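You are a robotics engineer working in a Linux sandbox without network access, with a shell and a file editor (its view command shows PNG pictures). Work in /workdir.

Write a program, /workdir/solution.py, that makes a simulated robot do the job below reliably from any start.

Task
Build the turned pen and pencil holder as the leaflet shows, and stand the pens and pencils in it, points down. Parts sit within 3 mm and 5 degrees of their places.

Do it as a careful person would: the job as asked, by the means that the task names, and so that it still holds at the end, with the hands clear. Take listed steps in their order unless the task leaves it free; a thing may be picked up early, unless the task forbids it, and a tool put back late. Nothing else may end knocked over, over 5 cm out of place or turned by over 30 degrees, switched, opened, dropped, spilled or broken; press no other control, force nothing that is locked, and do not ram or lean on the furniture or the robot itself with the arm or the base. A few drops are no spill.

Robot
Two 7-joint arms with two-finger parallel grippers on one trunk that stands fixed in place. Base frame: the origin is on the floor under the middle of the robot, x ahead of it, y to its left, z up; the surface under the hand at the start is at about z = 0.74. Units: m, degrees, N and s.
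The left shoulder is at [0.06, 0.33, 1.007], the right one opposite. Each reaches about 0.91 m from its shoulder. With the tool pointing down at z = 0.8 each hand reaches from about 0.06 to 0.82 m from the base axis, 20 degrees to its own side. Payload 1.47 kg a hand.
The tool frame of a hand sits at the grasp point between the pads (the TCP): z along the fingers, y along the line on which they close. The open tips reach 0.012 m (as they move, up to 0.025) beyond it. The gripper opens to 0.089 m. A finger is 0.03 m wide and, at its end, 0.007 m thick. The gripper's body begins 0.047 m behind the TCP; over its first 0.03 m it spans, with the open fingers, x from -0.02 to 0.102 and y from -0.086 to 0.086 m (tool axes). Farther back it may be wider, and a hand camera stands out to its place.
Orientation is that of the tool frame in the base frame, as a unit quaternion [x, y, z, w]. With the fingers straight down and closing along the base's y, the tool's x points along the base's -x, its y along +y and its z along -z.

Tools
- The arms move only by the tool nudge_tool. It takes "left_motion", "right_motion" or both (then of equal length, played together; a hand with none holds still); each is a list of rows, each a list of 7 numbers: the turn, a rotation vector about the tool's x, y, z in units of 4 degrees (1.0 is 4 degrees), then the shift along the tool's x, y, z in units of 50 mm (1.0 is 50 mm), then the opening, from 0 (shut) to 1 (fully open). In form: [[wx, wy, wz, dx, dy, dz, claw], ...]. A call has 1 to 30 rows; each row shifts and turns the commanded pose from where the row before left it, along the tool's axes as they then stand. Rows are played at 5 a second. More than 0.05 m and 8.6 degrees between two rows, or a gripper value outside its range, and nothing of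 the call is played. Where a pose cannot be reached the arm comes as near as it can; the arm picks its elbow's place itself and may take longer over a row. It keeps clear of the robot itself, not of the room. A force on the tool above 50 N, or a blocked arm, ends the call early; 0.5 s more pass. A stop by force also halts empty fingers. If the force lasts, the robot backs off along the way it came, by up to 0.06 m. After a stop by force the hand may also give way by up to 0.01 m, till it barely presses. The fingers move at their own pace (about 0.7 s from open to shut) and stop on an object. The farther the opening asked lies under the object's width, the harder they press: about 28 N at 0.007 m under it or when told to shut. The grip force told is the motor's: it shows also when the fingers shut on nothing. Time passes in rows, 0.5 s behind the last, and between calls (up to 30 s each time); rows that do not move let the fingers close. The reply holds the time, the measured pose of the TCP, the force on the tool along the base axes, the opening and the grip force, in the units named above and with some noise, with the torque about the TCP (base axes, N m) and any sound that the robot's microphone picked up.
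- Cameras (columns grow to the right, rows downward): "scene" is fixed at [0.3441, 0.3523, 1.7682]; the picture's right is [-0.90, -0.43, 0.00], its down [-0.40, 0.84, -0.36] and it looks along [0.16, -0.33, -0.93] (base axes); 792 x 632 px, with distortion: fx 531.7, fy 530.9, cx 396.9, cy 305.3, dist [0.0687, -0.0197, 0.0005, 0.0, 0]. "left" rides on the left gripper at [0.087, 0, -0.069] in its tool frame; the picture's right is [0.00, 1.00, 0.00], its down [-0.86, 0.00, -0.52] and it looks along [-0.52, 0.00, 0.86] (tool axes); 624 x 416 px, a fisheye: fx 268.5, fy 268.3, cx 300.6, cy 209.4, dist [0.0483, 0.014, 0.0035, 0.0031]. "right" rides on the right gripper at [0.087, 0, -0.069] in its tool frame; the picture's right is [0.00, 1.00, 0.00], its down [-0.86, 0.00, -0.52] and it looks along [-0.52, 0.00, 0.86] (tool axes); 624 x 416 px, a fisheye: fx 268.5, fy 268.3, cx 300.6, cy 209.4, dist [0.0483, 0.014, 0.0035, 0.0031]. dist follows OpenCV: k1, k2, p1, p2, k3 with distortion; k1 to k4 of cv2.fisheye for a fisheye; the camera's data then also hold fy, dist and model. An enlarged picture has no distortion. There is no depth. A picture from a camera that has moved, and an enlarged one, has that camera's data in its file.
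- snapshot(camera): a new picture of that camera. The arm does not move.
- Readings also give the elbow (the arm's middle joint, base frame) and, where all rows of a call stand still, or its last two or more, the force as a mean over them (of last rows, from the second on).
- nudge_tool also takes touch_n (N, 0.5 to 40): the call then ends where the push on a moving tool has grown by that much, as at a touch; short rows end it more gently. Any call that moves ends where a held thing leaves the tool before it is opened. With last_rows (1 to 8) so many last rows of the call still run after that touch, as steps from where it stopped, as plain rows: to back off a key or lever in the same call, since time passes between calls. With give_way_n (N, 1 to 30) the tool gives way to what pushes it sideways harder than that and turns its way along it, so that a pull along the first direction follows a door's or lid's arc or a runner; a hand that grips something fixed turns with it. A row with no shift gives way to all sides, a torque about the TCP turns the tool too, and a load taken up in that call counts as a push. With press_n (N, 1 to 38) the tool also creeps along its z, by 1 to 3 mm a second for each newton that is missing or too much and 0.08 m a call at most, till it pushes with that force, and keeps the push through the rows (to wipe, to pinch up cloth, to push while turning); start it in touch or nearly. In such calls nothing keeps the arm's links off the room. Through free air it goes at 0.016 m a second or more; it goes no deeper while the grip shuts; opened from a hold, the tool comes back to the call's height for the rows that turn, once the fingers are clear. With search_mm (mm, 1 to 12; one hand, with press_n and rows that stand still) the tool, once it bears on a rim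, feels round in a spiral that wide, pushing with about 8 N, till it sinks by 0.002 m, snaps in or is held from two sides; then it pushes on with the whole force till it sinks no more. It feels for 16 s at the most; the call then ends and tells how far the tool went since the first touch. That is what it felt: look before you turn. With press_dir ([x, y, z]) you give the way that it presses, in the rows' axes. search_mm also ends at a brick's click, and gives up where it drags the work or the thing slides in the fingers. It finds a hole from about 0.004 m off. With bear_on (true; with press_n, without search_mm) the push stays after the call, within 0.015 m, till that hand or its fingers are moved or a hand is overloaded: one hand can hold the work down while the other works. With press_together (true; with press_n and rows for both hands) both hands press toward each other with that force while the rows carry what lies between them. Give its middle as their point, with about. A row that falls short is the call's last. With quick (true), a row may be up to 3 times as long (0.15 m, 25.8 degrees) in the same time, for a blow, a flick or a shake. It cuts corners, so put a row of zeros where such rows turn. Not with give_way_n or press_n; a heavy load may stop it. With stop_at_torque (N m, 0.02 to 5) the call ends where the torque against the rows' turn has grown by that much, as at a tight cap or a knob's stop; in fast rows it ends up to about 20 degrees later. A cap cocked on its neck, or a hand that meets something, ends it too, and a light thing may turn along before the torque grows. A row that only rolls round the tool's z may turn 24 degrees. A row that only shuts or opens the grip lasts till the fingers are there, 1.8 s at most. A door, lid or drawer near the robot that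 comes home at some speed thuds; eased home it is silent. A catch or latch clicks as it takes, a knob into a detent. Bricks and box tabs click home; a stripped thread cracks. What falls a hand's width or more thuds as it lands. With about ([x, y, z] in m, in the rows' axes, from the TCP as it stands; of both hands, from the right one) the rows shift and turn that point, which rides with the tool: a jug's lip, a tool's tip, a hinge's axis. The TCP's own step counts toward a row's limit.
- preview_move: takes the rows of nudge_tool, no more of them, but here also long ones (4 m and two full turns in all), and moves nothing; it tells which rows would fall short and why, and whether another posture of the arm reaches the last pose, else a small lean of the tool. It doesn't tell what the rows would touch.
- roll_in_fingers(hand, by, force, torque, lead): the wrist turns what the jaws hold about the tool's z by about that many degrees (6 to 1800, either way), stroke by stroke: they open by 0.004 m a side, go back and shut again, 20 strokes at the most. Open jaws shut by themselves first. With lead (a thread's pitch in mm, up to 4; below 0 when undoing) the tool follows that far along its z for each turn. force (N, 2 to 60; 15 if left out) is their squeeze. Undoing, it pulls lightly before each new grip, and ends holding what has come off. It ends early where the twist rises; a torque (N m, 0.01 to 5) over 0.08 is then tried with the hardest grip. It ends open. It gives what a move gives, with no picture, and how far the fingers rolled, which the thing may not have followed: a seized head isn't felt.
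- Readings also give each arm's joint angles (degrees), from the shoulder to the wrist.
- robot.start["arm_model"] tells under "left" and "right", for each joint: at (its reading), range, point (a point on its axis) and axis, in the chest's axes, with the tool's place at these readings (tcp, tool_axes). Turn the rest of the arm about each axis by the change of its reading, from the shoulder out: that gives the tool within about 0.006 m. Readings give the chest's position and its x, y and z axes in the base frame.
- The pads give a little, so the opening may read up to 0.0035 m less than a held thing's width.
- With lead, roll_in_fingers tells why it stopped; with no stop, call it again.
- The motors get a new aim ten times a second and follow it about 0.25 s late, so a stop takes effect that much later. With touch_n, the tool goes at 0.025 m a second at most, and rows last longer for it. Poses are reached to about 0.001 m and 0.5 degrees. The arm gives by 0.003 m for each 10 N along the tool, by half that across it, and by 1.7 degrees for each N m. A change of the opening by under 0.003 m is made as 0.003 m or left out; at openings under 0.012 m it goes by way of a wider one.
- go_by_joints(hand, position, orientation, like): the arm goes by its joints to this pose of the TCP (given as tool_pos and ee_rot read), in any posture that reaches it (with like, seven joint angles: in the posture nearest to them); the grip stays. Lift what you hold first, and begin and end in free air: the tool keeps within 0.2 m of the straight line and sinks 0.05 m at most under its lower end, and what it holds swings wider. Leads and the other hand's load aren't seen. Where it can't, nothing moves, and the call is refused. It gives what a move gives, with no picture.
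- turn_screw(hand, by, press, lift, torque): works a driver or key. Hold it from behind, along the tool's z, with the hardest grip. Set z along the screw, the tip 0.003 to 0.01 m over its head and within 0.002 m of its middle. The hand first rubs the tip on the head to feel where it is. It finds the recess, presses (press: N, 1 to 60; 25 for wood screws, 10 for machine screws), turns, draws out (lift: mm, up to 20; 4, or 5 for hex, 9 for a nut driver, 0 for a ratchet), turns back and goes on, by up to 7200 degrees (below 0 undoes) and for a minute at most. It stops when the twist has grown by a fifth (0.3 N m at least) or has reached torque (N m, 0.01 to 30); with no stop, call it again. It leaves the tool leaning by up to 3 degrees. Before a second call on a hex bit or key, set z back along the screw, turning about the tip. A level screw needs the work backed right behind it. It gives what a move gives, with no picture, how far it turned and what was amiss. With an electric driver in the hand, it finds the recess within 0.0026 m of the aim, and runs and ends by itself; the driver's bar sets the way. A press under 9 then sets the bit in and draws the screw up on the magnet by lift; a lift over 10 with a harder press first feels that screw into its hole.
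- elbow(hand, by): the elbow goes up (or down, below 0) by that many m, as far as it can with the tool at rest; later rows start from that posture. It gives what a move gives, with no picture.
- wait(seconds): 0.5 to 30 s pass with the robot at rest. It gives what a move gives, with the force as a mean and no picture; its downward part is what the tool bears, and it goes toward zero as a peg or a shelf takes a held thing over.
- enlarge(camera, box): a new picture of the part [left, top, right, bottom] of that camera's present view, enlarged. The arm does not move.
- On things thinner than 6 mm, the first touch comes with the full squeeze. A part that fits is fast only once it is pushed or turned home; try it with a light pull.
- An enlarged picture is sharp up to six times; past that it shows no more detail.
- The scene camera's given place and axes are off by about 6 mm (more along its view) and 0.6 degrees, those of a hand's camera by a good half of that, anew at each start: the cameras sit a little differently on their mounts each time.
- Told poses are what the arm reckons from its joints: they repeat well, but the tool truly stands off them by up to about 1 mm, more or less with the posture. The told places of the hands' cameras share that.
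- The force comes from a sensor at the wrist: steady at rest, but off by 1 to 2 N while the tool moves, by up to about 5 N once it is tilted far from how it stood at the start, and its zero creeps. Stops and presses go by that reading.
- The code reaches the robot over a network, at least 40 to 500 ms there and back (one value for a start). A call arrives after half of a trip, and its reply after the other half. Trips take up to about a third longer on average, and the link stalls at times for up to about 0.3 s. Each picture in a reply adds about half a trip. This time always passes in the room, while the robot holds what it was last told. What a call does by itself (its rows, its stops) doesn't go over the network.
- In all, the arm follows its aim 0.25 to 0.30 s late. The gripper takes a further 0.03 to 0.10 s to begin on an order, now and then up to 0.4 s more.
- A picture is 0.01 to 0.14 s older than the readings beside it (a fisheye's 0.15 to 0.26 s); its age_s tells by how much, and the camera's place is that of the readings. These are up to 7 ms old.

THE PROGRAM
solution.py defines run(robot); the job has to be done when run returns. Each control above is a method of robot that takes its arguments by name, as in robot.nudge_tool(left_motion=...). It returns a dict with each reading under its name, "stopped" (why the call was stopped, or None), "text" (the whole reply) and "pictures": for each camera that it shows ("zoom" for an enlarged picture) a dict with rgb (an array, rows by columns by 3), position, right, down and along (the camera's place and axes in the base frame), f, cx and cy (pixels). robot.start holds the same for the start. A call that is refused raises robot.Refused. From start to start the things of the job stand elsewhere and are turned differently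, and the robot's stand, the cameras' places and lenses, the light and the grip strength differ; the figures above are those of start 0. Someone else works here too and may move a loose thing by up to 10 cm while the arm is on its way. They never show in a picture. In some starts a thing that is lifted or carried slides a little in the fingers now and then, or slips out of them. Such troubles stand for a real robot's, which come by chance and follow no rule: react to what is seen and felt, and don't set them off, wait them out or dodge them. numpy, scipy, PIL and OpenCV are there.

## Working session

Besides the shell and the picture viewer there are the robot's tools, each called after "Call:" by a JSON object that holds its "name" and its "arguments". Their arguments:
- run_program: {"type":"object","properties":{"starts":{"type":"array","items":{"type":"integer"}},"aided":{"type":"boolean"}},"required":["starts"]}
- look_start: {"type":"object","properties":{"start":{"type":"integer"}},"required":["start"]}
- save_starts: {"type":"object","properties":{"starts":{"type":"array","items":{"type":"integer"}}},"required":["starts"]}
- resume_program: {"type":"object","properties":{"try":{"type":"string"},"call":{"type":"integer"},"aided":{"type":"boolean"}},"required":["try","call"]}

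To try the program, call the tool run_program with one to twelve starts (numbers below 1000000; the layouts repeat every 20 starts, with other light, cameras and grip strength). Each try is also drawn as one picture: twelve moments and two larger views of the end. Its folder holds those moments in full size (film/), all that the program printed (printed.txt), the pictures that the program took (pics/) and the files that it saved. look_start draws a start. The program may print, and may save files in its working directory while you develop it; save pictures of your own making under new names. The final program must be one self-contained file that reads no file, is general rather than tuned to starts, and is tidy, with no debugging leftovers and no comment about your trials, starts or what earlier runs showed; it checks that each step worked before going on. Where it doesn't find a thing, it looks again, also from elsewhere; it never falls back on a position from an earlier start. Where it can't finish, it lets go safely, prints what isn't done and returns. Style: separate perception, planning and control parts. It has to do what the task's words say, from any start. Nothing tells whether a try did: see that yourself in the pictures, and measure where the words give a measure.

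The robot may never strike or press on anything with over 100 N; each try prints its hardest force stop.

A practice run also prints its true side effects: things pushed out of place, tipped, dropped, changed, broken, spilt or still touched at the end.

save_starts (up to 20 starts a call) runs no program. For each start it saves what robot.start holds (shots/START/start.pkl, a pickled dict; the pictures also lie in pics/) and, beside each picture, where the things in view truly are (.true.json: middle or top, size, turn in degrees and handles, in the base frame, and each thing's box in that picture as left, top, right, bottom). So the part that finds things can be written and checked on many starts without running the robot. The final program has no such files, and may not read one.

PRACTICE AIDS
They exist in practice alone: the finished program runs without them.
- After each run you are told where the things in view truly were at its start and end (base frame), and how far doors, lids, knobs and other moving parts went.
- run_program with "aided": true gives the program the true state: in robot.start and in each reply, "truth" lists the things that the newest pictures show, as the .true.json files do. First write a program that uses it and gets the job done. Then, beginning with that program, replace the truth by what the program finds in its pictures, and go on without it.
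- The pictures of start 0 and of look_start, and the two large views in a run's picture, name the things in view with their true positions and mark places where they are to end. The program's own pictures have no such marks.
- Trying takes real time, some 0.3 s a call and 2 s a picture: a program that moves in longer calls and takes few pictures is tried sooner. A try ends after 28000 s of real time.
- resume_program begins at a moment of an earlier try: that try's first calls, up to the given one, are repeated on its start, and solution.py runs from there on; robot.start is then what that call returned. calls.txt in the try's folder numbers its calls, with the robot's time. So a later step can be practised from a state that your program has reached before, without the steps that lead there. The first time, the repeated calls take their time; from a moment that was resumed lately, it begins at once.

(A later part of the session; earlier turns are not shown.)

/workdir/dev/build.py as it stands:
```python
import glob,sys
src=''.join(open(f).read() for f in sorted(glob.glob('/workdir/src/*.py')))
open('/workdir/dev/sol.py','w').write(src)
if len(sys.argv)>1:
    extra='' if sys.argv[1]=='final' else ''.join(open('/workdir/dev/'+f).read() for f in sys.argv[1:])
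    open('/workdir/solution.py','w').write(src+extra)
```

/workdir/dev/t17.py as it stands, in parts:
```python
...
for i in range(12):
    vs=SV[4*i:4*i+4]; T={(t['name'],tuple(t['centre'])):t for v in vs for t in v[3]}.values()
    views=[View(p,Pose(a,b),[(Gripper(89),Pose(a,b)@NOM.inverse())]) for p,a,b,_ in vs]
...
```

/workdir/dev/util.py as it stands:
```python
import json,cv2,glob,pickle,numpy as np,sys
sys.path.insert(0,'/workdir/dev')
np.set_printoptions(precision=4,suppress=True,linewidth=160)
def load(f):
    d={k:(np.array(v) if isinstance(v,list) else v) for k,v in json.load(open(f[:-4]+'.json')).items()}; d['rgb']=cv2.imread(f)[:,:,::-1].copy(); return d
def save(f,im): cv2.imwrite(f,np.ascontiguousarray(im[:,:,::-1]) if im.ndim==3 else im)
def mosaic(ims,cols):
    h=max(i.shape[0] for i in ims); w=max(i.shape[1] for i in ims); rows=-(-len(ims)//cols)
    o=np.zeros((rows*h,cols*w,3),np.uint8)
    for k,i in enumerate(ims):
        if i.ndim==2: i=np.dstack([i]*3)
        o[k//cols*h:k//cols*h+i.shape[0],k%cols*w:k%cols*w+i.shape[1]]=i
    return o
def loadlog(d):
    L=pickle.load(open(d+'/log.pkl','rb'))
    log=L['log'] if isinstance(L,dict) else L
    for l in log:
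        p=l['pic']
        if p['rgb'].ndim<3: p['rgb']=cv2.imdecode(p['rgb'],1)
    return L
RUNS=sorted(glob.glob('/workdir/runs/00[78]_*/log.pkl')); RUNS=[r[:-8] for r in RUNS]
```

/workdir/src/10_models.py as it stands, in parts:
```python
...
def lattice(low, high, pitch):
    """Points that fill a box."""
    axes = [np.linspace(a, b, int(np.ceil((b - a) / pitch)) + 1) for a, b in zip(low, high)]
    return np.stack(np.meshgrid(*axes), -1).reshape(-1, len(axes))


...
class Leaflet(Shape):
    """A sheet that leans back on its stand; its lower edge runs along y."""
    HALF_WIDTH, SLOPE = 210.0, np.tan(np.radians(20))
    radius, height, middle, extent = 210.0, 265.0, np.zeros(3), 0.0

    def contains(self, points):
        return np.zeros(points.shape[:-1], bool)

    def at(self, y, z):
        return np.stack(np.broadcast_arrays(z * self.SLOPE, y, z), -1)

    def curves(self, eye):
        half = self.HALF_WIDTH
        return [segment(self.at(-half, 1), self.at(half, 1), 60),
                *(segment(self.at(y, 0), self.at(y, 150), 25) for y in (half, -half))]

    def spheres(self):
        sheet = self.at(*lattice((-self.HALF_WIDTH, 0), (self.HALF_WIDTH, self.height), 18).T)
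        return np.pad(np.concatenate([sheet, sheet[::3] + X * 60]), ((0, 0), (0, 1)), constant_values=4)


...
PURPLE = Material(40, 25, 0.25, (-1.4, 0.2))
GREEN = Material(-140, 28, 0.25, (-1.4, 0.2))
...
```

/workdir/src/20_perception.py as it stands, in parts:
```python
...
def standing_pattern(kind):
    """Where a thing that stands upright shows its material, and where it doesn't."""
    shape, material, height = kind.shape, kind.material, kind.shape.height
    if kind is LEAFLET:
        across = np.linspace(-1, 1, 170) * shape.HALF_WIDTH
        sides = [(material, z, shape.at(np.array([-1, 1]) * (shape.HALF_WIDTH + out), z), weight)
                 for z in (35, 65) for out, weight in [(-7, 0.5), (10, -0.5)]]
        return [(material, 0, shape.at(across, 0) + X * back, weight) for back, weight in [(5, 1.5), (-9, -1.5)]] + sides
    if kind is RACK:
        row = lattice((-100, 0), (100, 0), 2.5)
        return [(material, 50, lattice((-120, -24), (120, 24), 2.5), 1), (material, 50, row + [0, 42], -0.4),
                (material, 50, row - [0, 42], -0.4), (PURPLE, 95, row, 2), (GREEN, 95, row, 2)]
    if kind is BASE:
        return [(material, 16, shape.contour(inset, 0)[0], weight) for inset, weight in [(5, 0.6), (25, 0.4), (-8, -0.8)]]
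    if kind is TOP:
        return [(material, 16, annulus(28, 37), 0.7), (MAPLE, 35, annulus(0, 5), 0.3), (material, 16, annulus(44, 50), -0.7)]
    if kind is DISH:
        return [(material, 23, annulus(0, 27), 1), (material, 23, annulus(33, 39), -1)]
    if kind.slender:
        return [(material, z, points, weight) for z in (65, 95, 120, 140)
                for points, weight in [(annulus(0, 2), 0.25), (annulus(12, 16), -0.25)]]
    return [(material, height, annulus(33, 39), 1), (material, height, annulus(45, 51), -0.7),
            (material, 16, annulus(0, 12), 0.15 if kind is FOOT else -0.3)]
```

View /workdir/dev/a.png

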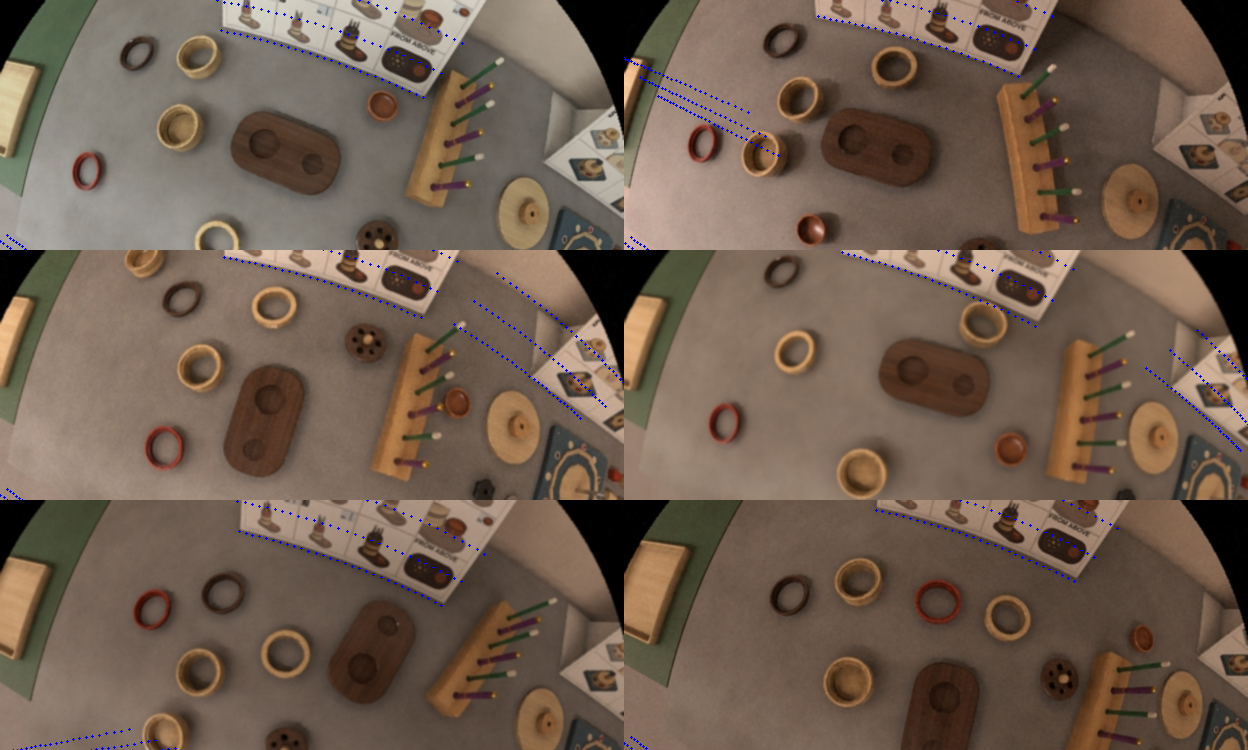

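```bash
cd /workdir && sed -i "s/T={(t\['name'\],tuple(t\['centre'\])):t for v in vs for t in v\[3\]}.values()/T={(t['name'],tuple(t['centre'])):t for l in pickle.load(open(RUNS[i]+'\/log.pkl','rb'))['log'] for t in l['truth']}.values()/" dev/t17.py && python3 dev/t17.py
```

```text
20 rack:158 158 q0.12 e935.7|pen:71(5) 64(3) 61(4) 24 |penc:70(1) 68(2) 62(1) 37  [(1.35, 0.76, [0.801, 0.004], -1, 7), (0.91, 0.53, [0.201, 0.155], 0, 0), (0.68, 0.13, [0.333, 0.537], -30, -6)]
21 rack:138 126 q0.13 e837.2|pen:58(4) 56(5) 48(4) 28 |penc:69(2) 63(2) 54(2) 28  [(1.32, 0.71, [0.802, 0.065], 1, 7), (1.28, 0.43, [0.2, 0.368], 0, 4), (0.79, 0.5, [0.2, 0.077], 0, 5)]
22 rack:165 146 q0.16 e836.0|pen:62(3) 58(3) 57(3) 16 |penc:69(1) 65(1) 58(1) 39  [(1.37, 0.73, [0.857, 0.016], 1, 7), (0.77, 0.31, [0.848, -0.477], 0, 6), (0.72, 0.42, [0.206, 0.389], 0, -3)]
23 rack:169 162 q0.10 e958.3|pen:61(3) 51(3) 45(5) 23 |penc:60(1) 58(2) 44(1) 37  [(1.38, 0.73, [0.845, 0.031], -3, 7), (0.77, 0.18, [0.886, -0.394], -14, -3), (0.67, 0.45, [0.205, 0.366], 0, -5)]
24 rack:156 156 q0.14 e869.4|pen:72(4) 63(3) 59(2) 24 |penc:67(1) 64(2) 56(2) 35  [(1.44, 0.65, [0.801, -0.031], 0, 8), (0.93, 0.54, [0.2, 0.129], 0, 4), (0.71, 0.26, [0.8, -0.436], -1, 3)]
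25 rack:168 167 q0.11 e1061.4|pen:52(3) 40(4) 39(8) 28 |penc:61(3) 54(1) 37 36  [(1.38, 0.79, [0.855, -0.045], 0, 7), (0.8, 0.43, [0.205, 0.39], 0, -3), (0.6, 0.28, [0.849, -0.465], -1, 9)]
26 rack:155 139 q0.11 e872.0|pen:56(2) 53(5) 51(6) 17 |penc:62(2) 58(2) 48(2) 37  [(1.43, 0.71, [0.797, 0.121], 0, 7), (0.89, 0.56, [0.201, 0.146], 0, 2), (0.83, 0.42, [0.797, -0.496], 0, 7)]
28 rack:164 162 q0.13 e973.7|pen:66(6) 60(2) 60(2) 25 |penc:66(1) 60(1) 50(1) 38  [(1.42, 0.72, [0.796, -0.083], 1, 7), (0.85, 0.51, [0.201, 0.149], 0, -4), (0.73, 0.27, [0.851, -0.5], 14, 2)]
30 rack:160 160 q0.14 e888.9|pen:57(4) 41(4) 40(7) 29 |penc:62(1) 56(2) 36(4) 33  [(1.44, 0.73, [0.796, -0.056], 0, 7), (0.86, 0.57, [0.201, 0.139], 0, 3), (0.79, 0.25, [0.82, -0.476], 7, 7)]
33 rack:154 141 q0.16 e758.0|pen:52(3) 41(4) 38(5) 20 |penc:61(1) 56(1) 43(3) 35  [(1.42, 0.75, [0.849, 0.145], 0, 7), (0.75, 0.44, [0.205, 0.334], 0, 3), (0.71, 0.32, [0.85, -0.477], 0, 7)]
38 rack:164 163 q0.13 e928.0|pen:56(2) 48(4) 47(6) 25 |penc:70(2) 64(2) 48(2) 36  [(1.45, 0.57, [0.797, 0.021], 0, 7), (0.86, 0.44, [0.201, 0.134], 0, -2), (0.77, 0.33, [0.795, -0.399], 1, 9)]
39 rack:141 122 q0.09 e807.8|pen:56(4) 51(7) 50(4) 21 |penc:65(2) 56(3) 55(5) 31  [(1.34, 0.65, [0.824, 0.119], -4, 5), (1.11, 0.36, [0.205, 0.393], 1, -5), (0.75, 0.28, [0.847, -0.476], 0, 6)]
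```

```bash
cd /workdir && python3 - <<'EOF'
s=open('src/10_models.py').read()
s=s.replace("np.radians(20))\n    radius, height","np.radians(27))\n    radius, height")
open('src/10_models.py','w').write(s)
s=open('src/20_perception.py').read()
s=s.replace('''        return [(material, 50, lattice((-120, -24), (120, 24), 2.5), 1), (material, 50, row + [0, 42], -0.4),
                (material, 50, row - [0, 42], -0.4), (PURPLE, 95, row, 2), (GREEN, 95, row, 2)]
''','''        beside = np.concatenate([row + [0, 42], row - [0, 42]])
        return [(material, 50, lattice((-120, -24), (120, 24), 2.5), 1), (material, 50, beside, -0.8),
                *((colour, 95, points, weight) for colour in (PURPLE, GREEN) for points, weight in [(row, 2), (beside, -2)])]
''')
open('src/20_perception.py','w').write(s)
EOF
python3 dev/build.py && python3 dev/t17.py | cut -c1-170
```

```text
20 rack:106 84 q0.44 e31.6|pen:71(5) 64(3) 61(4) 24 |penc:70(1) 68(2) 62(1) 37  [(1.26, 0.76, [0.801, 0.004], -1, 0), (0.92, 0.76, [0.2, 0.059], 0, 8), (0.78, 0.34, [0.18
21 rack:86(10) 68 q0.54 e1.8|pen:58(4) 56(5) 48(4) 28 |penc:69(2) 63(2) 54(2) 28  [(1.29, 0.71, [0.802, 0.065], 1, 0), (1.26, 0.33, [0.192, 0.349], 3, 7), (0.8, 0.31, [0.
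22 rack:88 85(3) q0.16 e900.0|pen:62(3) 58(3) 57(3) 16 |penc:69(1) 65(1) 58(1) 39  [(1.32, 0.73, [0.857, 0.016], 1, 0), (0.78, 0.32, [0.848, -0.478], 0, 1), (0.71, 0.31, 
23 rack:93 92 q0.42 e31.6|pen:61(3) 51(3) 45(5) 23 |penc:60(1) 58(2) 44(1) 37  [(1.37, 0.74, [0.845, 0.031], -3, 0), (0.72, 0.16, [0.894, -0.362], -14, 1), (0.7, 0.61, [0
24 rack:107 81 q0.35 e28.9|pen:72(4) 63(3) 59(2) 24 |penc:67(1) 64(2) 56(2) 35  [(1.38, 0.65, [0.801, -0.031], 0, 1), (0.94, 0.76, [0.2, 0.106], 0, 8), (0.7, 0.33, [0.798
25 rack:92 85 q0.10 e1059.9|pen:52(3) 40(4) 39(8) 28 |penc:61(3) 54(1) 37 36  [(1.35, 0.79, [0.855, -0.045], 0, 1), (0.81, 0.35, [0.201, 0.342], 2, 6), (0.6, 0.49, [0.251
26 rack:133 116 q0.11 e870.5|pen:56(2) 53(5) 51(6) 17 |penc:62(2) 58(2) 48(2) 37  [(1.39, 0.71, [0.797, 0.121], 0, 0), (0.91, 0.82, [0.2, 0.026], 0, 8), (0.83, 0.43, [0.7
28 rack:86 83(1) q0.13 e1047.8|pen:66(6) 60(2) 60(2) 25 |penc:66(1) 60(1) 50(1) 38  [(1.43, 0.72, [0.796, -0.083], 1, 1), (0.86, 0.72, [0.2, 0.072], 0, 8), (0.7, 0.26, [0
30 rack:91 83 q0.42 e31.5|pen:57(4) 41(4) 40(7) 29 |penc:62(1) 56(2) 36(4) 33  [(1.4, 0.73, [0.796, -0.056], 0, 0), (0.89, 0.86, [0.2, 0.094], 0, 7), (0.7, 0.63, [0.2, 0.
33 rack:82 76(0) q0.13 e847.0|pen:52(3) 41(4) 38(5) 20 |penc:61(1) 56(1) 43(3) 35  [(1.39, 0.76, [0.849, 0.145], 0, 0), (0.83, 0.48, [0.205, 0.406], 0, 7), (0.73, 0.32, [
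38 rack:90 85 q0.13 e937.3|pen:56(2) 48(4) 47(6) 25 |penc:70(2) 64(2) 48(2) 36  [(1.39, 0.56, [0.797, 0.021], 0, 0), (0.91, 0.62, [0.2, 0.08], 0, 7), (0.75, 0.33, [0.794,
39 rack:90 73 q0.49 e21.0|pen:56(4) 51(7) 50(4) 21 |penc:65(2) 56(3) 55(5) 31  [(1.28, 0.67, [0.824, 0.12], -4, -1), (1.11, 0.5, [0.203, 0.403], 0, 7), (0.76, 0.29, [0.84
```

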